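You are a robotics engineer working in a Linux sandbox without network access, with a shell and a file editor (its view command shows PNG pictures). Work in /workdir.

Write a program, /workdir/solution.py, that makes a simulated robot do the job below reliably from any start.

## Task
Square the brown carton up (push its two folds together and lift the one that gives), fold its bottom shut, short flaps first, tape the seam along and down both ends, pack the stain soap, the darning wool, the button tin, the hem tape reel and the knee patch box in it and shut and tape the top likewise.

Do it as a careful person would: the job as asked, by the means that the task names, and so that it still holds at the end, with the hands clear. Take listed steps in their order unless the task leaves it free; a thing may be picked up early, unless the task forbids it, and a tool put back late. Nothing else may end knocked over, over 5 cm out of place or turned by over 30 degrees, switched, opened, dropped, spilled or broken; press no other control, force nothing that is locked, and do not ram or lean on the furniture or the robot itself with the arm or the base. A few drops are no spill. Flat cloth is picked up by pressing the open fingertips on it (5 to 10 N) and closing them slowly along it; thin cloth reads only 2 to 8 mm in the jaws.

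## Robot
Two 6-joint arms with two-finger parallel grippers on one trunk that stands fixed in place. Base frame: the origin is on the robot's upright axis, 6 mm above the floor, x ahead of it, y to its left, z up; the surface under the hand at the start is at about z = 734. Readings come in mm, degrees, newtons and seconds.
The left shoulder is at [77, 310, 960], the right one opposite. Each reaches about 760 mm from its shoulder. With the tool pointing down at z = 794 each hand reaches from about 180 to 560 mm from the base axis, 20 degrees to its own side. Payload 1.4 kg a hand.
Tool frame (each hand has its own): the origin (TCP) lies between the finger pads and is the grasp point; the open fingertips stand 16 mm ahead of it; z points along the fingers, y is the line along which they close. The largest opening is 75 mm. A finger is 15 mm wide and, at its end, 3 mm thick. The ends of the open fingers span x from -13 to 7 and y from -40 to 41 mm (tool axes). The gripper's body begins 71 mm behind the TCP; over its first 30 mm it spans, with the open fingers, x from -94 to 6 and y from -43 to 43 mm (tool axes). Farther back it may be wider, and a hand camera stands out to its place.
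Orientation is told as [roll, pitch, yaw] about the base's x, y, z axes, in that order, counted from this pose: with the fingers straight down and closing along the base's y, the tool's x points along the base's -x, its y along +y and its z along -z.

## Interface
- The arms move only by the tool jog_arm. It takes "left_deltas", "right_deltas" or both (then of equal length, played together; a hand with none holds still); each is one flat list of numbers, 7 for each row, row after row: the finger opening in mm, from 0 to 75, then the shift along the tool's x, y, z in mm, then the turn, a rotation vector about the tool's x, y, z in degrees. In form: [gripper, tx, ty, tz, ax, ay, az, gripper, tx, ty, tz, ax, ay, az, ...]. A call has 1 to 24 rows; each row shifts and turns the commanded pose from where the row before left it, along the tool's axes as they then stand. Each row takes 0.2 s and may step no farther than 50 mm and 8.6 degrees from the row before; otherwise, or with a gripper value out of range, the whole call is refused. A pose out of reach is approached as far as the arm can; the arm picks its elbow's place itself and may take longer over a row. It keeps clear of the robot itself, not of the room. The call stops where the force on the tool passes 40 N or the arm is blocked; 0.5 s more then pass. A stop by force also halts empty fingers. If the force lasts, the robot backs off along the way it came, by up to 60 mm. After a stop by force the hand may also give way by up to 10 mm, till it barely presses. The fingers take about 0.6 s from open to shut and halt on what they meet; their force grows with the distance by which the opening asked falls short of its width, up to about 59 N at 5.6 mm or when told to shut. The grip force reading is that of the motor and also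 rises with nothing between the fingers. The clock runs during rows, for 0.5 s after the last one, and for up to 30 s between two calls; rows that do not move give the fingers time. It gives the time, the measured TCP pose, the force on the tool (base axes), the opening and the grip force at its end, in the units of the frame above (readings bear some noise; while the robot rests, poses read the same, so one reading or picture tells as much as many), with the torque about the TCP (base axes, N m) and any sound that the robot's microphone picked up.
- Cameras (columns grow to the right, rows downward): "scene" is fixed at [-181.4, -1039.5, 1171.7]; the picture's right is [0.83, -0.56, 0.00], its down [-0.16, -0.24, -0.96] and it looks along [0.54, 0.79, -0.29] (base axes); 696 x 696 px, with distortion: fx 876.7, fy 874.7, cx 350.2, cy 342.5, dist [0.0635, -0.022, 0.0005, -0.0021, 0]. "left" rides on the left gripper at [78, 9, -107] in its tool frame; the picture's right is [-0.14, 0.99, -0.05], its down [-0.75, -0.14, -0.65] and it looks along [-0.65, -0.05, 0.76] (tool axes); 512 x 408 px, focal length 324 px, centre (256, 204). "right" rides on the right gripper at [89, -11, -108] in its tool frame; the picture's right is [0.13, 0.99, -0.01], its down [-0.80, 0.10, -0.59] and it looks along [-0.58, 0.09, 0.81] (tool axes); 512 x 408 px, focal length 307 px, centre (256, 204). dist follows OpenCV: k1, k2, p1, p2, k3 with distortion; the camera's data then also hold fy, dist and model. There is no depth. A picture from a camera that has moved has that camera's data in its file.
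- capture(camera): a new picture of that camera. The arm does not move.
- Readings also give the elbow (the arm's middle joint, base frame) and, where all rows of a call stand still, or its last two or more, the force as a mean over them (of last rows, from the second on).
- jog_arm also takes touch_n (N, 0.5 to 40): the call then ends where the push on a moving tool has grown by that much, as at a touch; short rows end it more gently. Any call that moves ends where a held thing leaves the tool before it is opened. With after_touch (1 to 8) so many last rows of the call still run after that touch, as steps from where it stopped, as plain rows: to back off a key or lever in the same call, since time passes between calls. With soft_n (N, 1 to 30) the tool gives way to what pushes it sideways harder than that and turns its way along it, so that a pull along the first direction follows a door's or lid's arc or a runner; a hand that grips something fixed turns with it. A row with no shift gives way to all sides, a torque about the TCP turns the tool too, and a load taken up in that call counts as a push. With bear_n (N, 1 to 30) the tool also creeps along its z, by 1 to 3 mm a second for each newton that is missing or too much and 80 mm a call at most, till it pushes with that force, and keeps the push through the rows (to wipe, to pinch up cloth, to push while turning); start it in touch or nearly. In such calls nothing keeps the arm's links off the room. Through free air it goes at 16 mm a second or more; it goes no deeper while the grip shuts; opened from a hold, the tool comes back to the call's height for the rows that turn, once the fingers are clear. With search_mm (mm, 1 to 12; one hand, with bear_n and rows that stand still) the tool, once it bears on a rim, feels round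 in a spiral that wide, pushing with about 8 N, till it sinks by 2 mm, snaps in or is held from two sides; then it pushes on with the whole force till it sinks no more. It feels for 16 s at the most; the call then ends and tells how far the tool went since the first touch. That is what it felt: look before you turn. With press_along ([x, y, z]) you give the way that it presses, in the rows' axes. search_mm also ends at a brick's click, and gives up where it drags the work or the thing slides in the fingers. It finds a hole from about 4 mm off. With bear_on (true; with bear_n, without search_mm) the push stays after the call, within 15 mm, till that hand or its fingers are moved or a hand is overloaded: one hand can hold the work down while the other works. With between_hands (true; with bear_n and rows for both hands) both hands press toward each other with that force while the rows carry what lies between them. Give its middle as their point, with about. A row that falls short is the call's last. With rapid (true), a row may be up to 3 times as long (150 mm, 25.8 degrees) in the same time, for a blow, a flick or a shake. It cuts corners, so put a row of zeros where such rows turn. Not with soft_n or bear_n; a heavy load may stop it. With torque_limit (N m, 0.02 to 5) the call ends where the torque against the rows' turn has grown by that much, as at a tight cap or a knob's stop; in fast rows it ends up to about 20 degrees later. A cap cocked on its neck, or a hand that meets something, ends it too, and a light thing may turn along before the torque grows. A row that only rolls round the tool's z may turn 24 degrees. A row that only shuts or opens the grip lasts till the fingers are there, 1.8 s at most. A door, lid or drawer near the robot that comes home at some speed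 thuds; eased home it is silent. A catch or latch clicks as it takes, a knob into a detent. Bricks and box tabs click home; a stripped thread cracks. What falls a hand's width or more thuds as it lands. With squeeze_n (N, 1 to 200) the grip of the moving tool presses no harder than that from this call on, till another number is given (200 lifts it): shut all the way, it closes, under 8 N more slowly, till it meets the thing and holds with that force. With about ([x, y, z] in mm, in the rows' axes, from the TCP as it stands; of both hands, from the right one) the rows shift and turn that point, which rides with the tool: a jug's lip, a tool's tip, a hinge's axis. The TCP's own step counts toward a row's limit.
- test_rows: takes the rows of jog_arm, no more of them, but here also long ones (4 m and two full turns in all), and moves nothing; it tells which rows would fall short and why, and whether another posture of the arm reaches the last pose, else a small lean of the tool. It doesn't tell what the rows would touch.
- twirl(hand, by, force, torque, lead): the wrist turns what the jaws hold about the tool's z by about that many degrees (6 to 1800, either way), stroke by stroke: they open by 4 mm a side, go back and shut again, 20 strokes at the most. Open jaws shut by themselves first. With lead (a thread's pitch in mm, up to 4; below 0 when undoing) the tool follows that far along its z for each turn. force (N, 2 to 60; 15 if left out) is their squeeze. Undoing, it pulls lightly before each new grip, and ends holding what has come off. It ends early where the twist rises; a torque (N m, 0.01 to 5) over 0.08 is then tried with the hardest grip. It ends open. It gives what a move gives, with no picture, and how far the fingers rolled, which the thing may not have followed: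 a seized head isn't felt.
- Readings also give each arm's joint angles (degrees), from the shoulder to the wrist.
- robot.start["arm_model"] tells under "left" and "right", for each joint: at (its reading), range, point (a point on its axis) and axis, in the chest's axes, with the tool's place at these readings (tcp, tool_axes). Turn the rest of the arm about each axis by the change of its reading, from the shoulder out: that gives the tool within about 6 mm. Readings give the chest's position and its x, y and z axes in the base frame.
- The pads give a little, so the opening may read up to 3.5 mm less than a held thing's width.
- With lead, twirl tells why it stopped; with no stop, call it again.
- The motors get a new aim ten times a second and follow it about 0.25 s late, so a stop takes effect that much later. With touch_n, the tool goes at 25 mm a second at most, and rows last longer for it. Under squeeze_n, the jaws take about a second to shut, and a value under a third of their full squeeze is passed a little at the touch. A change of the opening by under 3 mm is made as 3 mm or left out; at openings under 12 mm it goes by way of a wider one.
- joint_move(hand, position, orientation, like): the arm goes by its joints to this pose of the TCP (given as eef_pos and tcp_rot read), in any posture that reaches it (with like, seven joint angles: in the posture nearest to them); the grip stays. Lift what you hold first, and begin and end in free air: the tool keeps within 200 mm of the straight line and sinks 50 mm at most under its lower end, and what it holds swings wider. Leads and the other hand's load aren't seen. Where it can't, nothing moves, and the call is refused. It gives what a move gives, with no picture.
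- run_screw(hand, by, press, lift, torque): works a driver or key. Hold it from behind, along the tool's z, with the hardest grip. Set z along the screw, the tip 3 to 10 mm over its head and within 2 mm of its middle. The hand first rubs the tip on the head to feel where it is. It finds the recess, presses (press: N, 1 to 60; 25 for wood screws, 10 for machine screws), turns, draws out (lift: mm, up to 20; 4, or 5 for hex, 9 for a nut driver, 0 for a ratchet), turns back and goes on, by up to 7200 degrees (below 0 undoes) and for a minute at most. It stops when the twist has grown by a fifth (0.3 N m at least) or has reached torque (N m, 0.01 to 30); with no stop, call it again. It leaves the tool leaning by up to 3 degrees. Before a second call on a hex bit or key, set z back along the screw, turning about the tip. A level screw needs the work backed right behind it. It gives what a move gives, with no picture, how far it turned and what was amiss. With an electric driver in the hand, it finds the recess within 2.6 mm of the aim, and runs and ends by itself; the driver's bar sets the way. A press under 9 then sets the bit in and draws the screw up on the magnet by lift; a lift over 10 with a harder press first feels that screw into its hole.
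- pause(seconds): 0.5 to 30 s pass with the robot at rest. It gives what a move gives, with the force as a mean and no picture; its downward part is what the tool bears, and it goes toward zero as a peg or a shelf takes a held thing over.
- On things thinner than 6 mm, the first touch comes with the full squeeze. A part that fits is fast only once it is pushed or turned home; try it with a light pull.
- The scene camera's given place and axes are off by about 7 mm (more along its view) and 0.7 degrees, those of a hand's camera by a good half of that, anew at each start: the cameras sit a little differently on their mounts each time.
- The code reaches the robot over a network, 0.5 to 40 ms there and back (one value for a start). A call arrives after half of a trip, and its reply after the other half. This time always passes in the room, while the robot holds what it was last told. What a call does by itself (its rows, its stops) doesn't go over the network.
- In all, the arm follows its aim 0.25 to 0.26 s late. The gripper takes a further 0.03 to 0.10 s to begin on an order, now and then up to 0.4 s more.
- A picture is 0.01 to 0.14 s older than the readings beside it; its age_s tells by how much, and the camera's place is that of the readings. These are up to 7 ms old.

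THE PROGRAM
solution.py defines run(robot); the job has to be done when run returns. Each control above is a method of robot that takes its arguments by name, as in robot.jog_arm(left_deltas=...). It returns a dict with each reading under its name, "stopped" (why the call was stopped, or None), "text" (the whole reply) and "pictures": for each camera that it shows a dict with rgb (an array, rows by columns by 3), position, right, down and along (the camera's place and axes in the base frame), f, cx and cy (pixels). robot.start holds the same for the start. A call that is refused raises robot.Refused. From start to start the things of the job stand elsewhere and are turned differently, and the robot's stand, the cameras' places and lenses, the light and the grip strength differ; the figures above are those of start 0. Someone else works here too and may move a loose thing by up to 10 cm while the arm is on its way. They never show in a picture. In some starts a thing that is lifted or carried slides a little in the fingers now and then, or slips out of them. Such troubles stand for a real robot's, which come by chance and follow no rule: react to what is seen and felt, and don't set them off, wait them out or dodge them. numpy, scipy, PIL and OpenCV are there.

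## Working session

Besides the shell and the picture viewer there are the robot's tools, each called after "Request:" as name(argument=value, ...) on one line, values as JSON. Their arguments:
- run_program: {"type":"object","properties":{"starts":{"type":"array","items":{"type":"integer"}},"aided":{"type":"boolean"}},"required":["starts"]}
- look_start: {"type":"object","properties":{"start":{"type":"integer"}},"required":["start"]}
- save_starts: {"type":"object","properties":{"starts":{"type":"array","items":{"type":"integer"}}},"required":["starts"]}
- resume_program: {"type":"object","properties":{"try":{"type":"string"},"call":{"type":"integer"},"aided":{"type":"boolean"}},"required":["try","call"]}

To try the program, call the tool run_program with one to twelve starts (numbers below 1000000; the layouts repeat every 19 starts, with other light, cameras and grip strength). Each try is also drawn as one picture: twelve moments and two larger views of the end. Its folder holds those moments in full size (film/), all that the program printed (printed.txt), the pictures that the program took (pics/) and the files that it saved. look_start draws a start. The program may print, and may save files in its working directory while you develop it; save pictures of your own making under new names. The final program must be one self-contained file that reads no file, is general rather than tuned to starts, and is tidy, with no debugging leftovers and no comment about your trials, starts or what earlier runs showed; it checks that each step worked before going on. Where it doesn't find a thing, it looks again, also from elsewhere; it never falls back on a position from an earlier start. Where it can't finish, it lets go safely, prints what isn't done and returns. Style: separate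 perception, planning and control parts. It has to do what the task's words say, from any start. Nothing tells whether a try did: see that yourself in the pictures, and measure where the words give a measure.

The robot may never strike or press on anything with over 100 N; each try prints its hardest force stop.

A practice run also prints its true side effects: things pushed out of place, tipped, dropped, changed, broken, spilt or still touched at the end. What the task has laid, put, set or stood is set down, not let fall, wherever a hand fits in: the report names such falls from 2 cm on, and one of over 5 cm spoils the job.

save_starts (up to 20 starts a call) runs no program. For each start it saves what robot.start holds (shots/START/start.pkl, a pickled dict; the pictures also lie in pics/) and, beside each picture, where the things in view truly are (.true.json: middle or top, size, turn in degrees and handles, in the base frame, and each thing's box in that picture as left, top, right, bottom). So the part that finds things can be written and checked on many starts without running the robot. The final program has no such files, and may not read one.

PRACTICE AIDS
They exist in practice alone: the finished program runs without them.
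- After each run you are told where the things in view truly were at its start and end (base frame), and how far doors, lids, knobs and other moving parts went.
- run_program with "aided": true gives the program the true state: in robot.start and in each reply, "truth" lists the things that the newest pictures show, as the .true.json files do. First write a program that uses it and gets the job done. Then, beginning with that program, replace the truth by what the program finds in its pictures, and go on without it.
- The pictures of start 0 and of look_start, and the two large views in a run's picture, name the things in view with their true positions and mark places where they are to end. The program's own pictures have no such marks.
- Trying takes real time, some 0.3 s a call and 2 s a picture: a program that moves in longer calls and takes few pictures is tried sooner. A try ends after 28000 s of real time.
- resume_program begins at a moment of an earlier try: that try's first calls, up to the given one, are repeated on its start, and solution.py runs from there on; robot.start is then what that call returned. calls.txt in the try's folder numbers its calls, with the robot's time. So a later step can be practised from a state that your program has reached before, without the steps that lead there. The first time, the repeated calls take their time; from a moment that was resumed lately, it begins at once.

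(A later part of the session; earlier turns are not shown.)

```bash
cd /workdir && cat src/55_plans.py
```

```text
# ============================================================== planning: looking

PARKED = {'left': vec(5, -20, 10, 70, 0, 0), 'right': vec(-25, -20, 10, 70, 0, 0)}
TABLE_AT_MOST = 770
PAST_FINGERS = 10       # how far from the middle of a picture its open part lies
WHOLE_FINGERS, BUT_TIPS, BUT_PADS = 20, 0, -30


def room(scene, hand, opening, keep=WHOLE_FINGERS, without=None):
    """Space of a hand at work, without the carton; keep tells how much of the fingers must stay clear."""
    balls = hand_balls(hand, opening)
    return Space(hand, balls[balls[:, 2] < keep], scene.floor, scene.blocks(without))


def settle(score, spread, start, what, at_least=-6, **search):
    x, best = best_of(score, spread, np.array(start, float), **search)
    if best < at_least:
        raise Trouble(f'no posture was found to {what}')
    return x


def pointing(azimuth, pitch, roll=0):
    return turn('z', azimuth) @ turn('y', 90 + pitch) @ turn('z', roll)


def unseen_space(hand):
    """What is safe before anything has been seen: well above the table and near the robot."""
    return Space(hand, hand_balls(hand, 75), TABLE_AT_MOST + 80, [Block(shift(900, 0, 900), vec(260, 900, 500))])


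def survey_postures(space, mount, start, count, seed):
    """Postures as unlike as can be from which the camera sees the table, in a short order."""
    hand = space.hand
    q = np.random.default_rng(seed).uniform((-55, -35, -50, -30, -60, -100), (55, 50, 45, 82, 60, 100), (12000, 6))
    camera = forward(hand, q) @ mount
    sight = axis(camera @ turn('x', PAST_FINGERS), 'z')
    distance = (place(camera)[:, 2] - TABLE_AT_MOST) / np.maximum(-sight[:, 2], .01)
    seen = place(camera) + distance[:, None] * sight
    fit = ((distance < 480) & (sight[:, 2] < -.5) & (np.abs(seen[:, 0] - 530) < 140) & (place(camera)[:, 0] > 150)
           & (np.abs(seen[:, 1] - (0 if hand == 'left' else -230)) < (220 if hand == 'left' else 340)))
    q = q[fit]
    q = q[space.clearance(q) > 40]
    chosen = [q[0]]
    while len(chosen) < count:
        chosen.append(q[norm((q[:, None] - chosen) / q.std(0)).min(1).argmax()])
    ordered = [start]
    while chosen:
        ordered.append(chosen.pop(np.abs(chosen - ordered[-1]).sum(1).argmin()))
    return forward(hand, np.array(ordered[1:]))


def plan_look(space, mount, target, azimuth, elevation, distance, present):
    """Tool pose that shows the target past the fingers from about that direction; the present one if it will do."""
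    def tool(x):
        sight = shift(target) @ pointing(180 + x[..., 0], x[..., 1], x[..., 2]) @ shift(0, 0, -x[..., 3])
        return sight @ turn('x', -PAST_FINGERS) @ inv(mount)

    def score(x):
        off = (x[:, [0, 1, 3]] - (azimuth, elevation, distance)) / (12 / cos(elevation), 8, distance / 12)
        return space.ease(tool(x), 20) - (off**2).sum(1) - np.abs(inverse(space.hand, tool(x))[:, 5]) / 30

    starts = [(azimuth, elevation, roll, distance) for roll in range(0, 360, 45)]
    best = tool(settle(score, (20, 10, 25, 30), starts, 'look', -25, rounds=6))
    facing = unit(apply(inv(present @ mount @ turn('x', PAST_FINGERS)), target))[2] > cos(8)
    return present if facing and norm(place(present @ mount) - place(best @ mount)) < distance / 5 else best


def way_out(space, pose, direction, steps):
    """Poses, one after another, that draw the fingertips away in a direction, turning the hand as needed."""
    way = [pose]
    for step in steps:
        def moved(x, tip=apply(way[-1], TIP), step=step):
            return shift(tip + step * direction + x[..., :3]) @ spin(x[..., 3:]) @ shift(-tip) @ way[-1]

        def score(x):
            cost = .15 * norm(x[:, :3]) + .2 * norm(x[:, 3:]) + np.abs(x[:, :3] @ direction)
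            return space.ease(moved(x), 10) - cost

        way.append(moved(best_of(score, vec(1, 1, 1, .5, .5, .5) * step / 5, rounds=6, count=80)[0]))
    return np.array(way)


# ============================================================== planning: the carton

FORK, WIDE_FORK = 45, 70
LEDGE_CORNER = vec(5, -3, 16)
OUTER_TIP, INNER_TIP = TIP - Y * WIDE_FORK / 2, TIP + Y * (FORK / 2 + 1.5)
DOWN = frame(0 * Z, -Z, -Y)
PLANTED_TO = 50


def plan_ledge(scene):
    """The left fingertips beside the strip of the lower long flap that the upper layer leaves bare."""
    space = room(scene, 'left', 0, BUT_PADS).besides([*scene.carton.blocks(), Block(BODY[0].pose, BODY[0].half + 10)])

    def tool(x, y, z):
        return scene.carton.left_fold @ shift(124, y, z) @ pointing(*x.T) @ shift(-LEDGE_CORNER)

    def score(x):
        ease = space.least(tool(x, -136, 0), tool(x, -128, 4), enough=5)
        return ease - np.abs(x - (14, 42, 90)) @ (.08, .15, .3) - over(8, x[:, 0])

    x = settle(score, (10, 6, 5), (14, 42, 90), 'hold the flat carton down', -15)
    return lambda y, z: tool(x, y, z)


def plan_lift(scene):
    """The right hand's outer finger as a ramp under the right fold, near the held flap."""
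    space = room(scene, 'right', WIDE_FORK, BUT_PADS)

    def tool(x, corner, out=0, up=0):
        at = shift(LENGTH + (WIDTH - 3) * cos(corner) + out, -100, 1.5 + (WIDTH - 3) * sin(corner) + up)
        return scene.carton.left_fold @ at @ turn('y', x[..., 0]) @ DOWN @ turn('y', x[..., 1]) @ shift(-OUTER_TIP)

    def score(x):
        return space.least(tool(x[:, None], vec(0, 20, 50), 16, 6), enough=8) - np.abs(x - (35, 0)) @ (.3, .2)

    x = settle(score, (10, 10), (35, 0), 'lift the fold')
    return lambda *where: tool(x, *where)


def plan_squaring(scene):
    """Both hands on the folds, as functions of the corner's angle.

    The left fingertips first stand on the table as a stop. They would jam if they slid on it,
    so they rise up the wall before the carton is slid into the open.
    """
    carton, start = scene.carton, scene.carton.left_fold @ shift(-6, 0, 0)
    rising, sliding, there = np.maximum(PLANTED_TO + vec(0, 12, 46), carton.corner + vec(0, 6, 25))
    nearby = corners_of([block for name in (TRAY, *GOODS) for block in scene.things[name].blocks()])
    for slide in range(50 * (carton.corner < 45), 131, 20):
        goal = shift(490, min(start[1, 3] - slide, -40), start[2, 3]) @ turn('z', -86)
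        if block_distance(nearby, carton.lying(goal, 135).blocks()).min() > 40:
            break

    def fold(corner):
        return between(start, goal, np.interp(corner, (sliding, there), (0, 1)))

    def left(x, corner, out=0, up=0):
        lean = np.maximum(x[..., 0], np.interp(corner, (60, 104), (12, 50)))
        risen = np.interp(corner, (rising, sliding), (0, 14))
        at = fold(corner) @ shift(risen * cos(corner) - 3 - out, 0, risen * sin(corner) + 1 + up)
        return at @ turn('y', -lean) @ DOWN @ turn('y', x[..., 1]) @ shift(-TIP)

    def right(x, corner, out=0, up=0):
        behind = (FORK + 1.5) / cos(20) - np.interp(corner, (0, 100, 135), (0, 3, 12))
        at = fold(corner) @ shift(LENGTH + WIDTH * cos(corner) + out - behind, 0, 2 * BOARD + WIDTH * sin(corner) + up)
        return at @ turn('y', 20) @ DOWN @ turn('y', x[..., 1]) @ shift(-INNER_TIP)

    def choose(hand, tool, opening, last):
        space = room(scene, hand, opening, BUT_PADS)
        corners = np.linspace(carton.corner, last, 6)
        x = settle(lambda x: space.least(tool(x[:, None], corners), tool(x, corners[0], .8 * opening))
                   - np.abs(x - (12, 0)) @ (.2, .1), (10, 20), (12, 0), 'push the folds together', rounds=5)
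        return lambda *where: tool(x, *where)

    return choose('left', left, 0, 108), choose('right', right, FORK, 138), fold, carton.lying(goal, 82)


def plan_standing(scene):
    """Way in, and way of the right hand that stands the carton up by its upper long flap, over the far edge."""
    carton = scene.carton
    stood = scene.standing(carton, *scene.sideways)
    edge = shift(apply(inv(carton.pose) @ carton.flap(3, lower=True), (0, 0, FLAP)))
    raised = np.arange(0, 91, 6.)
    course = between(level(carton.pose @ edge), level(stood.pose @ edge), np.interp(raised, (0, 60), (0, 1)))
    lift = shift(0, 0, np.interp(raised, (0, 10, 55, 63), (0, 14, 14, -2)))
    rolling = carton.moved(lift @ course @ turn('x', 90 - raised) @ inv(edge))
    space = room(scene, 'right', 20)

    def pinch(x, roll):
        return shift(x[..., 2], 0, 42) @ turn('y', 180 + x[..., 3]) @ turn('z', roll) @ shift(-TIP)

    def way(x, roll):
        bend = x[..., 0] + (x[..., 1] - x[..., 0]) * np.interp(raised, (0, 60, 90), (0, .42, 1))
        return rolling.flap(1, bend) @ pinch(x, roll)

    def score(x):
        cost = np.abs(x[:, :4] - (-15, 0, -10, 0)) @ (.15, .6, .2, .1)
        return space.least(way(x[:, None], 180 * (x[:, 4:] > 0))[:, ::3], enough=8) - cost + 8

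    x = settle(score, (8, 5, 5, 10, 1), (-28, 8, -10, 0, 0), 'stand the carton up')
    poses = way(x, 180 * (x[4] > 0))
    astride = shift(apply(carton.flap(1), (x[2], 0, 58)) - place(poses[0])) @ poses[0]
    lying = room(scene, 'right', 60).besides(carton.blocks())
    return way_out(lying, astride, axis(carton.pose, 'z'), (25, 25))[::-1], poses, stood


PINCHED_TO, PRESSED_TO, TUCKED_TO = 57, 125, 149


def fold_gap(angle):
    return np.interp(angle, (PINCHED_TO, PINCHED_TO + 1, PINCHED_TO + 20), (3, 15, 40))


def plan_fold(scene, k):
    """The right hand on a short flap, by the flap's angle: it pinches first, then presses with one finger."""
    carton = scene.carton
    pinched, pressed = np.linspace(carton.upper[k], PINCHED_TO, 3), np.linspace(PINCHED_TO + 8, PRESSED_TO, 5)
    shut, apart = (room(scene, 'right', opening, BUT_TIPS).besides(carton.blocks([k])) for opening in (4, 40))
    flap = replace(room(scene, 'right', 40, BUT_PADS), blocks=[carton.flap_block(k, pressed)])
    usual = np.r_[0, 0, -PINCHED_TO * axis(carton.flap(k), 'x'), 0]

    def tool(x, angle, out=0, turned_as=None):
        turned_as = angle if turned_as is None else turned_as + 0 * angle
        side = np.where(x[..., 5] > 0, 1, -1)
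        axes = carton.flap(k, np.minimum(turned_as, PINCHED_TO)) @ turn('y', 180 + x[..., 1])
        axes = axes @ turn('z', 90 - 90 * side)
        axes = spin(x[..., 2:5] * np.interp(turned_as, (PINCHED_TO, 110), (0, 1))[..., None]) @ axes
        at = place(carton.flap(k, angle) @ shift(x[..., 0], 1.5, 58 + out))
        return shift(at - place(axes)) @ axes @ shift(-TIP) @ shift(0, -side * fold_gap(turned_as) / 2, 0)

    def score(x):
        late = tool(x[:, None], pressed)
        ease = np.min([shut.least(tool(x[:, None], pinched)), apart.least(late, tool(x, pinched[0], 30)),
                       2 * flap.least(late)], 0)
        return ease - np.abs(x[:, :2]) @ (.02, .03) - over(np.abs(x[:, 0]), 45) - .02 * norm((x - usual)[:, 2:5])

    x = settle(score, (25, 25, 15, 15, 25, 1), usual, 'fold a short flap', rounds=9)
    return lambda *where, **more: tool(x, *where, **more)


def tuck_gap(angle):
    return np.interp(angle, (100, 135, TUCKED_TO), (75, 60, 34))


def plan_tuck(scene, k):
    """The right hand astride a short flap and its wall, one fingertip on the flap, by the flap's angle."""
    carton = scene.carton
    space = room(scene, 'right', 68, BUT_TIPS)
    space = space.besides([part(j) for j in LONG for part in (carton.flap_block, carton.wall_block)])

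    def tool(x, angle, off=0):
        axes = carton.flap(k, 90 + TUCKED_TO / 2 + x[..., 2])
        at = place(carton.flap(k, angle) @ shift(x[..., 0], BOARD / 2, 57)) + vec(0, 0, off)
        return (shift(at - place(axes)) @ axes @ shift(0, -tuck_gap(angle) / 2, 0)
                @ turn('y', x[..., 1]) @ turn('z', 180 * (x[..., 3] > 0)) @ shift(-TIP))

    def score(x):
        ease = space.least(tool(x[:, None], vec(80, 110, 135), vec(20, 0, 0)))
        return ease - np.abs(x[:, :2]).sum(1) * .02 - .03 * x[:, 2]**2

    x = settle(score, (20, 20, 5, 1), (0, 0, 0, 0), 'crease a short flap', rounds=6)
    return lambda *where: tool(x, *where)


def plan_slide(scene, x, y, yaw):
    """Way in, and way of the right hand that slides the standing carton by a long flap to a place and heading."""
    carton, start = scene.carton, place(scene.carton.pose)
    least = wrap(yaw - heading(carton.pose), 180)
    s = np.linspace(0, 1, 9)

    def option(k, by):
        space = room(scene, 'right', 40, BUT_TIPS).besides(carton.blocks([k]))
        course = shift(start + s[:, None] * (vec(x, y, start[2]) - start)) @ turn('z', by * s) @ shift(-start)

        def pinch(p, out=0):
            at = carton.flap(k, carton.upper[k] + p[..., 2]) @ shift(p[..., 0], 0, 50 + out)
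            return at @ turn('y', 180 + p[..., 1]) @ turn('z', 180 * (p[..., 3] > 0)) @ shift(-TIP)

        def score(p):
            on_the_way = joint_room(inverse('right', course[::2] @ pinch(p[:, None], 35 * s[::2]**4))).min(1) - 3
            cost = np.abs(p[:, :2]).sum(1) * .03 + .02 * p[:, 2]**2 + over(np.abs(p[:, 0]), 70) + abs(by) / 40
            return np.minimum(space.least(pinch(p), pinch(p, 35)), on_the_way) - cost

        p, best = best_of(score, (30, 25, 4, 1), rounds=5)
        return best, np.array([pinch(p, 35), pinch(p)]), course @ pinch(p), carton.moved(course[-1] @ carton.pose)

    turns = (least, least - 180 * np.sign(least)) if abs(least) > 60 else (least,)
    best, *plan = max((option(k, by) for k in LONG for by in turns), key=lambda found: found[0])
    if best < -10:
        raise Trouble('no posture was found to slide the carton')
    return plan


def side_flaps(carton):
    """The long flap on each hand's side."""
    return dict(zip(HANDS, sorted(LONG, key=lambda k: -carton.wall(k)[1, 3])))


BROKEN_AT, BROKEN_REST, SPRUNG_BACK = 52, 27, 52


def plan_breaking(scene, k):
    """The right hand pinching a long flap, by the flap's angle."""
    carton = scene.carton
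    shut, apart = (room(scene, 'right', opening, BUT_TIPS).besides(carton.blocks([k])) for opening in (4, 40))

    def tool(x, angle, out=0):
        at = carton.flap(k, angle) @ shift(x[..., 0], 0, 56 + out)
        return at @ turn('y', 180 + x[..., 1]) @ turn('z', 180 * (x[..., 2] > 0)) @ shift(-TIP)

    def score(x):
        bent = shut.least(tool(x[:, None], np.linspace(carton.upper[k], BROKEN_AT, 3)), enough=8)
        ease = np.minimum(bent, apart.least(tool(x[:, None], vec(carton.upper[k], BROKEN_REST), 40)))
        return ease - .02 * np.abs(x[:, :2]).sum(1) - over(np.abs(x[:, 0]), 65)

    x = settle(score, (20, 20, 1), np.outer((-1, 0, 1), (50, 65, 0)), 'bend a long flap')
    return lambda *where: tool(x, *where)


def plan_long_flap(scene, hand):
    """Shut fingertips on the outside of this hand's long flap, by the flap's angle."""
    carton = scene.carton
    k, angles = side_flaps(carton)[hand], np.linspace(0, 90, 4)
    outward = axis(carton.wall(k), 'y')
    far_half = Block(frame(place(carton.pose) - 300 * outward, outward, Z), vec(900, 900, 300))
    space = room(scene, hand, 0, BUT_TIPS).besides([far_half, *carton.blocks([k])])
    flap = replace(space, blocks=[carton.flap_block(k, angles)])

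    def tool(x, angle, off=0):
< truncated lines 312-485 >
...ng lay; it is set down tilted or turned only if the arm needs that."""
    def tool(x):
        there = scene.things[held.name].pose @ turn('z', x[..., 2])
        return there @ resting(held, x[..., 0], x[..., 1]) @ inv(held.pose)

    x = best_of(lambda x: np.minimum(joint_room(inverse(hand, tool(x))), 2) - .2 * np.abs(x).sum(1), (4, 4, 6))[0]
    return plan_way_up(scene, hand, held, tool(x))


def stretch(hand, tools):
    """How far the elbow is opened beyond where the arm moves true."""
    return over(-inverse(hand, tools)[..., 2], 28)


def plan_pick(scene, hand, thing, tilt=None):
    """How a hand takes a thing, with that tilt if one is given and as wide as there is room; None if it cannot."""
    def grip(x):
        spun = x[..., 2] if thing.round else 180 * np.round(x[..., 2] / 180)
        return turn('z', spun), grip_on(thing, x[..., 0] if tilt is None else tilt + 0 * x[..., 0])

    def tool(x):
        spun, held = grip(x)
        return thing.pose @ spun @ turn('x', x[..., 1]) @ held

    def score(space, x):
        cost = np.abs(x[:, :2]) @ (.03, .25) + over(np.abs(x[:, :2]), (35, 12)).sum(1) + .12 * stretch(hand, tool(x))
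        return space.least(tool(x), shift(0, 0, 30) @ tool(x), enough=6) - cost

    for spare, needed in ((26, 1), (20, 0), (15, -3)):
        opening = min(thing.width + spare, 75)
        space = room(scene, hand, opening, without=thing.name).besides(scene.carton.blocks())
        space.floor -= 10
        space.blocks = [block for block in space.blocks if block.paint != 'wood']
        x, best = best_of(partial(score, space), (15, 6, 120))
        if space.ease(tool(x)) > needed and best > -10:
            strained = stretch(hand, tool(x)) > 12 or abs(x[1]) > 6
            way = way_out(space, tool(x), Z, OUT_OF_CARTON if scene.holds(thing) else (35, 40))
            return Pick(hand, way, grip(x)[1], opening, strained and not scene.holds(thing))
    return None


def stowing_tilt(thing):
    """The tilt of the grip at which the hand fits in the carton over a thing's place."""
    return (7 - SLOTS[thing.name][0]) / 1.77


def plan_stowing(scene, held):
    """The right hand's way from the held thing's place in the carton up into the open."""
    carton, (along, across, up) = scene.carton, SLOTS[held.name]
    bottom = carton.pose @ turn('z', 180 * (carton.pose[0, 1] < 0)) @ shift(0, 0, 6 - HEIGHT / 2)
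    slot = bottom @ shift(along, across, up + held.half[2])
    shaft = [Block(block.pose @ shift(0, 60, 0), block.half + (0, 60, 0))
             for k in range(4) for block in (carton.wall_block(k), carton.flap_block(k))]
    space = replace(room(scene, 'right', held.width, BUT_TIPS), blocks=shaft)
    beside = [block for block in scene.blocks(held.name) if block.pose[2, 3] + block.half[2] > slot[2, 3]]
    balls = held.balls()

    def tool(x):
        return slot @ shift(x[..., 2], x[..., 3], 0) @ resting(held, x[..., 0], x[..., 1]) @ inv(held.pose)

    def score(x):
        free = (block_distance(apply(tool(x), balls[:, :3]), beside) - balls[:, 3]).min(1)
        cost = .1 * np.abs(x).sum(1) + over(np.abs(x), (10, 10, 10, 5)).sum(1)
        return space.least(tool(x), enough=10) - over(9, free) - cost

    x = settle(score, (6, 3, 4, 3), (0, 0, 0, 0), f'put the {held.name} in the carton', -15, rounds=7)
    return way_out(space, tool(x), Z, OUT_OF_CARTON)


def plan_handing_on(scene, thing, tilt):
    """The left hand's pick, and its way up from a free place where it can leave the thing for the right one."""
    tray, pick = scene.things[TRAY], plan_pick(scene, 'left', thing)
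    if pick is None:
        raise Trouble(f'the {thing.name} is out of reach')
    others = [block for block in scene.blocks(thing.name) if block.paint != 'wood'] + scene.carton.blocks()
    left, right = (Space(hand, hand_balls(hand, 72), scene.floor - 10, others) for hand in HANDS)
    footprint = list(product((-1, -.5, 0, .5, 1), (-1, 0, 1), [0])) * thing.half

    def spot(x):
        flat = shift(x[..., 0], x[..., 1], 0) @ turn('z', x[..., 2])
        outside = (np.abs(apply(inv(tray.pose) @ flat, CORNERS * thing.half)[..., :2]) - tray.half[:2]).max(-1)
        on_tray = outside.max(-1) < 0
        margin = np.where(on_tray, 8 - outside.max(-1), outside.min(-1))
        return shift(0, 0, scene.floor + on_tray * 2 * tray.half[2] + thing.half[2]) @ flat, margin

    def giving(x):
        return spot(x)[0] @ resting(thing, x[..., 3], x[..., 4]) @ pick.grip

    def score(x):
        there, margin = spot(x)
        grips = [there @ turn('z', spun) @ grip_on(thing, tilt) for spun in (0, 180)]
        taking = [right.least(tools, enough=10) - .3 * stretch('right', tools) for tools in grips]
        free = block_distance(apply(there, footprint), others).min(1) - 8
        ease = np.min([left.least(giving(x)), np.max(taking, 0), margin, free], 0)
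        return ease - over(350, x[:, 0]) - .3 * np.abs(x[:, 3:]).sum(1) - .1 * stretch('left', giving(x))

    x = settle(score, (70, 70, 120, 3, 3), (420, 10, 0, 0, 0), f'hand the {thing.name} on', -4, count=1000)
    return pick, way_out(left, giving(x), Z, (35, 40))
```

```bash
cd /workdir && ls runs/082_start148 runs/082_start148/film; sed -n 310,490p src/55_plans.py
```

```text
runs/082_start148:
calls.txt
film
film.png
pics
printed.txt
solution.py

runs/082_start148/film:
00_0s.png
01_52s.png
02_100s.png
03_179s.png
04_293s.png
05_460s.png
06_713s.png
07_881s.png
08_1090s.png
09_1348s.png
10_1661s.png
11_1978s.png

    def tool(x, angle, off=0):
        at = shift(place(carton.flap(k, angle) @ shift(0, BOARD / 2 + 1 + off, 60)))
        return at @ spin(x[..., :3]) @ frame(0 * Z, -outward - Z, -Z) @ turn('z', x[..., 3]) @ shift(-TIP)

    def score(x):
        poses = tool(x[:, None], angles)
        return np.minimum(space.least(poses, tool(x, 0, 25), enough=15), 1.5 * flap.least(poses)) - .03 * norm(x[:, :3])

    x = settle(score, (20, 20, 20, 60), (0, 0, 0, 0), 'fold a long flap')
    return lambda *where: tool(x, *where)


def plan_turning_over(scene):
    """Course of an axle through the long walls and the centre of weight, and the hands at its ends.

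    Only the pads grip, not the fingers' slick backs, so one hand must always be square to its wall:
    the left one at first, and the right one when the left has to rise clear of the goods.
    """
    carton, (x, y, yaw) = scene.carton, scene.upturned
    leftward = axis(carton.wall(side_flaps(carton)['left']), 'y')
    start = frame(apply(carton.pose, (0, 0, -14)), Z, np.cross(leftward, Z))
    end = shift(x, y, scene.floor + 14 + (HEIGHT + BOARD) / 2) @ turn('z', yaw)
    by = 45 + wrap(135 - atan2(*axis(inv(start) @ carton.pose, 'z')[::2]))
    share = np.clip(np.arange(-3, 11) / 6, 0, 1)
    course = between(start, end, share)
    course[:, 2, 3] = np.interp(range(14), (0, 3, 9, 13),
                                (start[2, 3], scene.floor + 195, scene.floor + 170, end[2, 3]))
    checked = [0, 3, 5, 7, 9, 11, 12, 13]

    def grip(hand, side, shifting, duty):
        space = room(scene, hand, 0, BUT_PADS)
        inward = -side * axis(course[checked], 'y') - .05 * Z

        def tool(p, k, off=0):
            tilt = p[..., :2] + p[..., 3:] * np.interp(k, *shifting)[..., None]
            at = course[k] @ shift(0, side * (WIDTH / 2 + BOARD + 2 + off), 0)
            return at @ pointing(tilt[..., 0] - 90 * side, tilt[..., 1], p[..., 2] - side * by * share[k]) @ shift(-TIP)

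        def score(p):
            poses = tool(p[:, None], checked)
            edgewise, flatwise = ((axis(poses, name) * inward).sum(-1) for name in 'xy')
            skew = np.max([np.abs(flatwise), .03 - edgewise, edgewise - .35], 0)
            ease = space.least(poses, tool(p[:, None], [0, 13], 25), enough=8)
            return ease - skew**2 @ duty - over(skew, .5).max(1) * 60 - .03 * norm(p[:, 3:])

        starts = [(0, 8, roll, 0, 5) for roll in range(0, 360, 60)]
        p = settle(score, (10, 6, 30, 8, 10), starts, 'turn the carton over', -10, rounds=9)
        return lambda *where: tool(p, *where)

    tools = {'left': grip('left', 1, ((10, 11, 12, 13), (0, .1, .5, 1)), (90, 90, 90, 90, 90, 90, 10, 3)),
             'right': grip('right', -1, ((3, 9), (0, 1)), (2, 2, 2, 2, 30, 60, 90, 90))}
    return course, tools, carton.moved(end @ turn('y', by) @ inv(start) @ carton.pose)


# ============================================================== planning: taping

GUN_GRIP = shift(-50, HANDLE[1], -5) @ turn('y', 150)
OFF_END = LENGTH / 2 + BOARD + ROLLER_RADIUS

# The roller's course in the lid's frame: along, up, the gun's lean, the force on the carton and
# the direction in which tape is drawn, if it is. It goes round the corners in the air.
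Roll = namedtuple('Roll', 'along up lean press draw', defaults=(None,))
READY = Roll(-142, -5, 24, 0)
UP_FAR_END = [Roll(-138, -49, 20, 0), Roll(-OFF_END, -49, 19, 1), Roll(-OFF_END, -48, 19, 5.5),
              *(Roll(-OFF_END, up, 19, 5.5, 90) for up in (-42, -31, -20)), Roll(-OFF_END, -10, 21, 5, 90)]
ROUND_CORNER = [Roll(-OFF_END, 5, 23, 0, 90), Roll(-120, 24, 26, 0, 80), Roll(-103, 27, 28, 0, 45),
                Roll(-97, 12, 30, 2, 0), Roll(-95, 12, 30, 8, 0)]
ONTO_LID = [Roll(-83, 12, 32, 9, 0), Roll(-70, 12, 34, 9, 0), Roll(-70, 12, 34, 9)]
ALONG_SEAM = [Roll(along, 12, 40 + along / 12, 9, 0) for along in (-55, -30, 0, 30, 60, 85, 100)]
DOWN_NEAR_END = [Roll(106, 12, 50, 6, 0), Roll(120, 12, 50, 0, 0), Roll(134, 4, 50, 0, -30), Roll(135, -8, 50, 0, -60),
                 Roll(OFF_END, -12, 50, 2, -90), Roll(OFF_END, -15, 50, 5.5, -90), Roll(OFF_END, -28, 50, 5.5, -90),
                 Roll(OFF_END, -40, 49, 5.5, -90)]
CUTTING = [Roll(OFF_END, up, lean, 5.5, -90) for up, lean in ((-50, 48), (-54, 41), (-56, 34), (-58, 26), (-59, 18))]
AWAY = [Roll(145, 10, 42, 0), Roll(100, 60, 42, 0)]


def gun_at(lid, roll, skew=(0, 0)):
    """The gun at a point of its course; skew is its turn off the seam's line at the far and at the near end."""
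    turned = np.dot(skew, .5 + vec(-.5, .5) * roll.along / OFF_END)
    roller = lid @ shift(roll.along, 0, roll.up) @ turn('z', turned)
    return roller @ turn('y', roll.lean) @ frame(0 * Z, Y, -Z) @ shift(-ROLLER)


def taping_ease(scene, lids, skews=(0, 0), grip=GUN_GRIP):
    """For each lid or skew, the least ease of the left arm on the lid and of the right arm on its way over it."""
    space = Space('right', np.r_[hand_balls('right', 20), Thing(GUN, inv(grip)).balls()], scene.floor, [scene.backdrop])
    extremes = READY, *UP_FAR_END[::5], ROUND_CORNER[1], ALONG_SEAM[-1], *DOWN_NEAR_END[3::3], *CUTTING[::4]
    right = space.least(*(gun_at(lids, roll, skews) @ grip for roll in extremes))
    return np.minimum(right, joint_room(inverse('left', shift(18 * Z) @ beside_seam(lids))) - 3)


def plan_skew(scene, grip=GUN_GRIP):
    """The least skew with which the gun gets well along the whole seam, and how good that is."""
    skews = np.array(list(product(range(-5, 6), repeat=2)))
    scores = np.minimum(taping_ease(scene, scene.carton.lid, skews, grip), 5) - np.abs(skews).sum(1)
    return skews[scores.argmax()], scores.max()


def plan_taping_place(scene):
    """Place and heading of the carton at which the gun gets all along the seam."""
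    tray = scene.things[TRAY].blocks()

    def score(x):
        spot = shift(x[:, 0], x[:, 1], scene.carton.pose[2, 3])
        cartons = [scene.carton.moved(spot @ shift(short * X) @ turn('z', x[:, 2] + astray))
                   for short, astray in ((0, 0), (0, -2), (0, 2), (-18, 0))]
        foot = corners_of(cartons[0].blocks()[:4]) * (1 - Z) + scene.floor * Z
        ease = np.min([taping_ease(scene, carton.lid) for carton in cartons], 0)
        return ease - over(30, block_distance(foot, tray).min(1)) - over(np.abs(x[:, 1] + 165), 30) * .1

    return settle(score, (20, 20, 5), (475, scene.upturned[1], 175), 'tape the carton', -15)


def plan_straddle(scene):
    """The left hand with a fingertip on each long flap, and its opening, by the flaps' angle."""
    carton, gun = scene.carton, Thing(GUN, gun_at(scene.carton.lid, ONTO_LID[-1]))
    angles = np.linspace(min(carton.upper[1], carton.upper[3]), 90, 3)
    space = room(scene, 'left', 40, BUT_PADS)
    space = space.besides(carton.blocks(range(4)) + [carton.flap_block(k, angles) for k in LONG] + gun.blocks())
    right_arm = arm_balls('right', inverse('right', gun.pose @ GUN_GRIP), hand_balls('right', gun.width))
    taping = replace(space, blocks=[], other=right_arm)

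    def tool(x, angle, up=0):
        height = 67 * cos(angle) + BOARD / 2 * (sin(angle) - 1) + up
        return carton.lid @ shift(0, 0, height) @ pointing(180 + x[..., 0], x[..., 1]) @ shift(-TIP)

    def score(x):
        ease = np.minimum(space.least(tool(x[:, None], angles), enough=15), taping.ease(tool(x, 90)))
        return ease - .15 * np.abs(x[:, 0])

    x = settle(score, (10, 10), (-30, 35), 'hold the long flaps down', rounds=6)

    def opening(angle):
        return np.minimum((WIDTH + BOARD * (1 + cos(angle)) - 134 * sin(angle)) / cos(x[0]), 75)

    return lambda *where: tool(x, *where), opening


def beside_seam(lid):
    """The left fingertips on the lid, clear of the passing gun."""
    return lid @ shift(-40, -58, 0) @ pointing(125, 40) @ shift(-TIP)


# ============================================================== planning: the goods

Pick = namedtuple('Pick', 'hand way grip opening strained', defaults=(False,))

# Places along the carton, across it away from the robot, and above its floor. What stands tall is in the middle,
# where the short flaps pass it as they are creased.
SLOTS = {'stain soap': (-11, 31, 0), 'darning wool': (-7, -32, 0), 'button tin': (70, 20, 0),
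         'hem tape reel': (-5, -33, 40), 'knee patch box': (-6, 33, 28)}
OUT_OF_CARTON = 25, 25, 30, 40, 40, 40


def grip_on(thing, tilt):
    """The tool in a thing's frame, tilted about the line along which it closes."""
    return shift(0, 0, abs(thing.half[2] - 14)) @ turn('y', 180 + tilt) @ shift(2, 0, -9)


def wide_opening(thing):
    return min(max(thing.width + 18, 55), 75)


def plan_way_up(scene, hand, thing, tool):
    """A hand's way up from a lying thing."""
    return way_out(room(scene, hand, wide_opening(thing), BUT_PADS, thing.name), tool, Z, (35, 45))


def resting(thing, lean, tip):
    """A thing's pose, counted from its place at rest, when it stands tilted on an edge."""
    return shift(0, 0, thing.half[1] * np.abs(sin(lean)) + thing.half[0] * np.abs(sin(tip))) @ spin(vec(lean, tip, 0))


def plan_putting_back(scene, hand, held):
    """The way up from where a held thing lay; it is set down tilted or turned only if the arm needs that."""
    def tool(x):
        there = scene.things[held.name].pose @ turn('z', x[..., 2])
        return there @ resting(held, x[..., 0], x[..., 1]) @ inv(held.pose)

    x = best_of(lambda x: np.minimum(joint_room(inverse(hand, tool(x))), 2) - .2 * np.abs(x).sum(1), (4, 4, 6))[0]
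```

```bash
cd /workdir && cat src/82_things.py
```

```text
# ============================================================== control: taking and laying down

def steadying(arm):
    """The level push that makes up for what the tool lacks of its aim."""
    return at_most(arm.spring(arm.miss * (1 - Z)), 2) * (1 - Z)


def take(bench, thing, pick):
    """Centre the open fingers over a thing by the hand's own camera, bring them down round it, grip and lift."""
    arm, closing = bench.arms[pick.hand], axis(pick.way[0], 'y') * (1 - Z)
    bench.go(arm.hand, pick.way[-1], pick.opening)
    off = place(bench.glance(thing, arm.hand).pose @ pick.grip) - place(thing.pose @ pick.grip)
    way = shift(.8 * closing * (closing @ off)) @ pick.way
    bench.move(arm.hand, way[-2:0:-1], pace=8, rest=1)
    bench.move(arm.hand, push=steadying(arm), rows=2)
    bench.move(arm.hand, way[0], pace=6, rest=1)
    bench.move(arm.hand, push=at_most(arm.push + arm.spring(arm.miss), 3), rows=2)
    if arm.miss[2] < -9 or norm(arm.miss[:2]) > 10:
        raise Trouble(f'the fingers did not get round the {thing.name}')
    bench.move(arm.hand, opening=0, push=0 * Z, rows=4, rest=4, squeeze_n=thing.squeeze)
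    if abs(arm.gap - thing.width) > 7:
        bench.move(arm.hand, opening=pick.opening, rows=3)
        raise Trouble(f'the fingers missed the {thing.name}')
    arm.held = thing.moved(shift(place(inv(arm.pose) @ arm.aim) * (1 - Y)) @ inv(pick.grip))
    for share in (.5, 1):
        arm.weight = share * thing.weight
        bench.move(arm.hand, between(*way[:2], share / 4), rows=2)
    bench.move(arm.hand, way[1:])


def lay_down(bench, arm, way, opening):
    """Follow the way backward till the held thing bears on what lies under it, let go and come out again."""
    bench.go(arm.hand, way[-1])
    bench.move(arm.hand, way[-2:0:-1], pace=8)
    steady = steadying(arm)
    bench.move(arm.hand, way[0], push=steady, pace=5)
    arm.weight = 0
    bench.move(arm.hand, push=steady - 3.5 * Z, rows=3, rest=1)
    if arm.miss[2] < -18:
        arm.weight = arm.held.weight
        bench.move(arm.hand, way[1:], push=0 * Z)
        raise Trouble(f'the {arm.held.name} met something on its way down')
    bench.scene.things[arm.held.name] = arm.held.moved(level(arm.load.pose))
    bench.move(arm.hand, shift(-arm.miss * Z) @ way[0], push=steady, rows=2)
    arm.held = None
    bench.move(arm.hand, opening=opening, rows=1, rest=4)
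    bench.move(arm.hand, way[1:], push=0 * Z, pace=8)


def put_back(bench, arm):
    """Lay what a hand holds where it was taken from."""
    for _ in range(3):
        if arm.held:
            try:
                bench.check_grip(arm)
                lay_down(bench, arm, plan_putting_back(bench.scene, arm.hand, arm.held), wide_opening(arm.held))
            except Trouble as trouble:
                print(f'Setback: {trouble}.')
                bench.back_off()


# ============================================================== control: taping

def roll_along(bench, skew, course, bias):
    """Lead the gun's roller along a course; the bias makes up for what drags it off its way."""
    right, lid = bench.right, bench.scene.carton.lid
    axes = lid[:3, :3]
    for roll in course:
        outward = Z if roll.up > 5 else X * np.sign(roll.along)
        drawing = 0 if roll.draw is None else 2.3 * vec(cos(roll.draw), 0, sin(roll.draw))
        bench.move('right', gun_at(lid, roll, skew) @ inv(right.held.pose),
                   push=axes @ (drawing - roll.press * outward) + bias, pace=5, rows=2)
        miss = axes.T @ right.miss
        if roll.press:
            miss -= outward * (miss @ outward)
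        bias = at_most(.85 * bias + .6 * right.spring(axes @ miss), 3)
    return bias


def hold_the_long_flaps(bench):
    carton = bench.scene.carton
    tool, opening = plan_straddle(bench.scene)
    angles = np.linspace(min(carton.upper[1], carton.upper[3]), 90, 6)
    shut = carton.folded(range(4), 90)
    bench.approach(shut, left=(tool(angles[0], 25), min(opening(angles[0]) + 15, 75)))
    bench.move('left', tool(angles[0]), pace=6)
    if norm(bench.left.miss) > 22:
        raise Trouble('the fingers did not get onto the long flaps')
    bench.move('left', tool(angles[1:]), opening(angles[1:]), fading(-Z, 3, 6, 9, 12, 14), pace=4, rows=3)
    bench.move('left', push=-19 * Z, rows=3)
    if bench.left.miss[2] < -30:
        raise Trouble('the long flaps do not lie flat')
    bench.scene.carton, bench.scene.doubts = shut, []


def draw_the_tape(bench):
    """Up the far end, along the seam and down the near end, while the left hand holds the flaps."""
    scene, left, right = bench.scene, bench.left, bench.right
    lid = scene.carton.lid
    bench.go('right', gun_at(lid, READY, plan_skew(scene, inv(right.held.pose))[0]) @ inv(right.held.pose))
    bench.check_grip(right)
    skew = plan_skew(scene, inv(right.held.pose))[0]
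    right.point = apply(right.held.pose, ROLLER)
    bench.heard = ''
    bias = roll_along(bench, skew, UP_FAR_END + ROUND_CORNER, 0 * Z)
    if right.miss[2] > 14:      # the roller has slipped off the corner, so the carton stands nearer
        scene.carton = scene.carton.moved(shift(15 * axis(lid, 'x')) @ scene.carton.pose)
        bias = roll_along(bench, skew, ROUND_CORNER, 0 * Z)
    bias = roll_along(bench, skew, ONTO_LID, bias)
    if 'snap' in bench.heard:
        raise Trouble('the tape parted too soon')
    bench.move('left', push=0 * Z, rows=3)
    bench.move('left', shift(15 * (Z + axis(lid, 'x') - axis(lid, 'y'))) @ left.aim, rows=3)
    bench.move('left', shift(18 * Z) @ beside_seam(lid), 0)
    bench.move('left', beside_seam(lid), pace=5)
    bench.move('left', push=-19 * Z, rows=4)
    bias = roll_along(bench, skew, ALONG_SEAM + DOWN_NEAR_END, bias)
    for roll in CUTTING:
        bias = roll_along(bench, skew, [roll], bias)
        if 'snap' in bench.heard:
            break
    roll_along(bench, skew, [roll._replace(along=142, press=0, draw=None), *AWAY], 0 * Z)
    if 'snap' not in bench.heard:
        raise Trouble('the tape was not heard to part')


def take_the_gun(bench):
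    """Take it where it lies; it is to go back to its first place, unless someone has moved it from there."""
    scene, gun = bench.scene, bench.scene.things[GUN]
    if scene.gun_at_rest is None or apart(gun, scene.gun_at_rest) > 45:
        scene.gun_at_rest = gun
    way = plan_way_up(scene, 'right', gun, gun.pose @ GUN_GRIP)
    take(bench, gun, Pick('right', way, GUN_GRIP, wide_opening(gun)))
    scene.things[GUN] = scene.gun_at_rest


def tape_the_seam(bench):
    """Hold the flaps down, take the gun, tape, and lay the gun back at its place."""
    scene = bench.scene
    hold_the_long_flaps(bench)
    try:
        bench.locate(GUN)
        bench.pursue(take_the_gun)
        draw_the_tape(bench)
    finally:
        scene.doubts = [scene.carton, scene.carton.folded(LONG, SPRUNG_BACK)]
        bench.back_off()
        put_back(bench, bench.right)


# ============================================================== control: packing

def fetch(bench, thing):
    """Take a thing with the right hand; where that would be a strain, have the left one pass it on instead."""
    scene, tilt = bench.scene, stowing_tilt(thing)
    pick = plan_pick(scene, 'right', thing, tilt)
    if pick and (not pick.strained or thing.name in scene.offered):
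        take(bench, thing, pick)
    else:
        scene.offered.add(thing.name)
        pick, way = plan_handing_on(scene, thing, tilt)
        take(bench, thing, pick)
        lay_down(bench, bench.left, way, wide_opening(thing))


def stow(bench):
    """Lay what the right hand holds at its place in the carton."""
    scene, right, name = bench.scene, bench.right, bench.right.held.name
    bench.go('right', plan_stowing(scene, right.held)[-1])
    bench.check_grip(right)
    scene.carton = set_down(bench.glance(scene.carton, 'right', within=18), scene.floor)
    lay_down(bench, right, plan_stowing(scene, right.held), right.held.width + 8)
    with suppress(Trouble):     # the walls may hide it, but it was felt to rest at its place
        bench.locate(name)


def pack(bench, name):
    """Bring one of the goods a step nearer to its place in the carton."""
    if bench.left.held:
        put_back(bench, bench.left)
    elif bench.right.held:
        stow(bench)
    elif not bench.scene.packed(bench.locate(name)):
        fetch(bench, bench.scene.things[name])


def take_stock(bench):
    """Find the carton anew, and the goods that lie outside it."""
    bench.watch()
    held = [arm.held.name for arm in bench.arms.values() if arm.held]
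    for name in GOODS:
        if name not in held and not bench.scene.holds(bench.scene.things[name]):
            with suppress(Trouble):
                bench.locate(name)
```

```bash
cd /workdir && cat src/90_job.py; cat runs/082_start148/printed.txt; cat runs/082_start144/printed.txt
```

```text
# ============================================================== the job

def square_up(bench):
    bench.until(lambda carton: carton.corner > 77, open_the_carton, tries=7)
    bench.until(lambda carton: carton.pose[2, 2] > .9, stand_the_carton_up)


def bring_to(bench, x, y, yaw):
    def there(carton):
        return norm(place(carton.pose)[:2] - (x, y)) < 22 and abs(wrap(heading(carton.pose) - yaw, 180)) < 8
    bench.until(there, slide_the_carton, x, y, yaw)


def line_up_for_taping(bench):
    """Slide the carton to where the gun gets along its seam; after each try, a little more skew will do."""
    for least in (2, 1, -1, -3, -5, -7):
        if plan_skew(bench.scene)[1] > least:
            return
        bench.attempt(slide_the_carton, *plan_taping_place(bench.scene))
    raise Trouble('the carton does not stand where it can be taped')


def fold_shut(bench):
    scene = bench.scene
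    for _ in range(3):
        for k in SHORT:
            bring_to(bench, *scene.sideways)
            bench.until(lambda carton, k=k: carton.upper[k] > 60, fold_a_short_flap, k)
        for k in reversed(SHORT):
            bring_to(bench, *scene.sideways)
            bench.attempt(crease_a_short_flap, k)
            bench.until(lambda carton, k=k: carton.upper[k] > 80, crease_a_short_flap, k)
        line_up_for_taping(bench)
        for k in LONG:
            bench.until(lambda carton, k=k: carton.upper[k] > 17, break_a_long_crease, k)
        bench.attempt(fold_the_long_flaps)
        if min(scene.carton.upper) > 35:
            return
    raise Trouble('the long flaps do not fold')


def tape(bench):
    for _ in range(3):
        drawn = bench.attempt(tape_the_seam)
        if bench.right.held:
            raise Trouble('the gun could not be laid down')
        if drawn and bench.scene.carton.taped:
            return
    raise Trouble('the tape does not hold')


def turn_over(bench):
    scene = bench.scene
    bench.until(lambda carton: carton.pose[2, 2] < -.9, turn_the_carton_over)
    scene.carton = scene.carton.other_end()


def pack_all(bench):
    scene = bench.scene
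    bring_to(bench, *scene.sideways)
    for name in GOODS:
        for content_with in 6 * [scene.packed] + 8 * [scene.holds]:
            try:
                bench.pursue(pack, name)
            except Trouble as trouble:
                print(f'Setback: {trouble}.')
                take_stock(bench)
            if content_with(scene.things[name]) and not (bench.left.held or bench.right.held):
                break
        else:
            raise Trouble(f'the {name} is not in the carton')
    bench.watch()


STEPS = (('find the things', Bench.survey), ('square the carton up', square_up),
         ('fold the bottom shut', fold_shut), ('tape the bottom', tape), ('turn the carton over', turn_over),
         ('pack the goods', pack_all), ('fold the top shut', fold_shut), ('tape the top', tape))


def run(robot):
    bench = Bench(robot)
    for k, (_, step) in enumerate(STEPS):
        try:
            step(bench)
        except Trouble as trouble:
            print(f"Not done: {', '.join(what for what, _ in STEPS[k:])} ({trouble}).")
            bench.back_off()
            for arm in bench.arms.values():
                put_back(bench, arm)
            break
    else:
        print('The carton is packed and sealed.')
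    for hand in HANDS:
        with suppress(Trouble):
            bench.park(hand)
Setback: the tape parted too soon.
The carton is packed and sealed.
Setback: the tape parted too soon.
The carton is packed and sealed.
```

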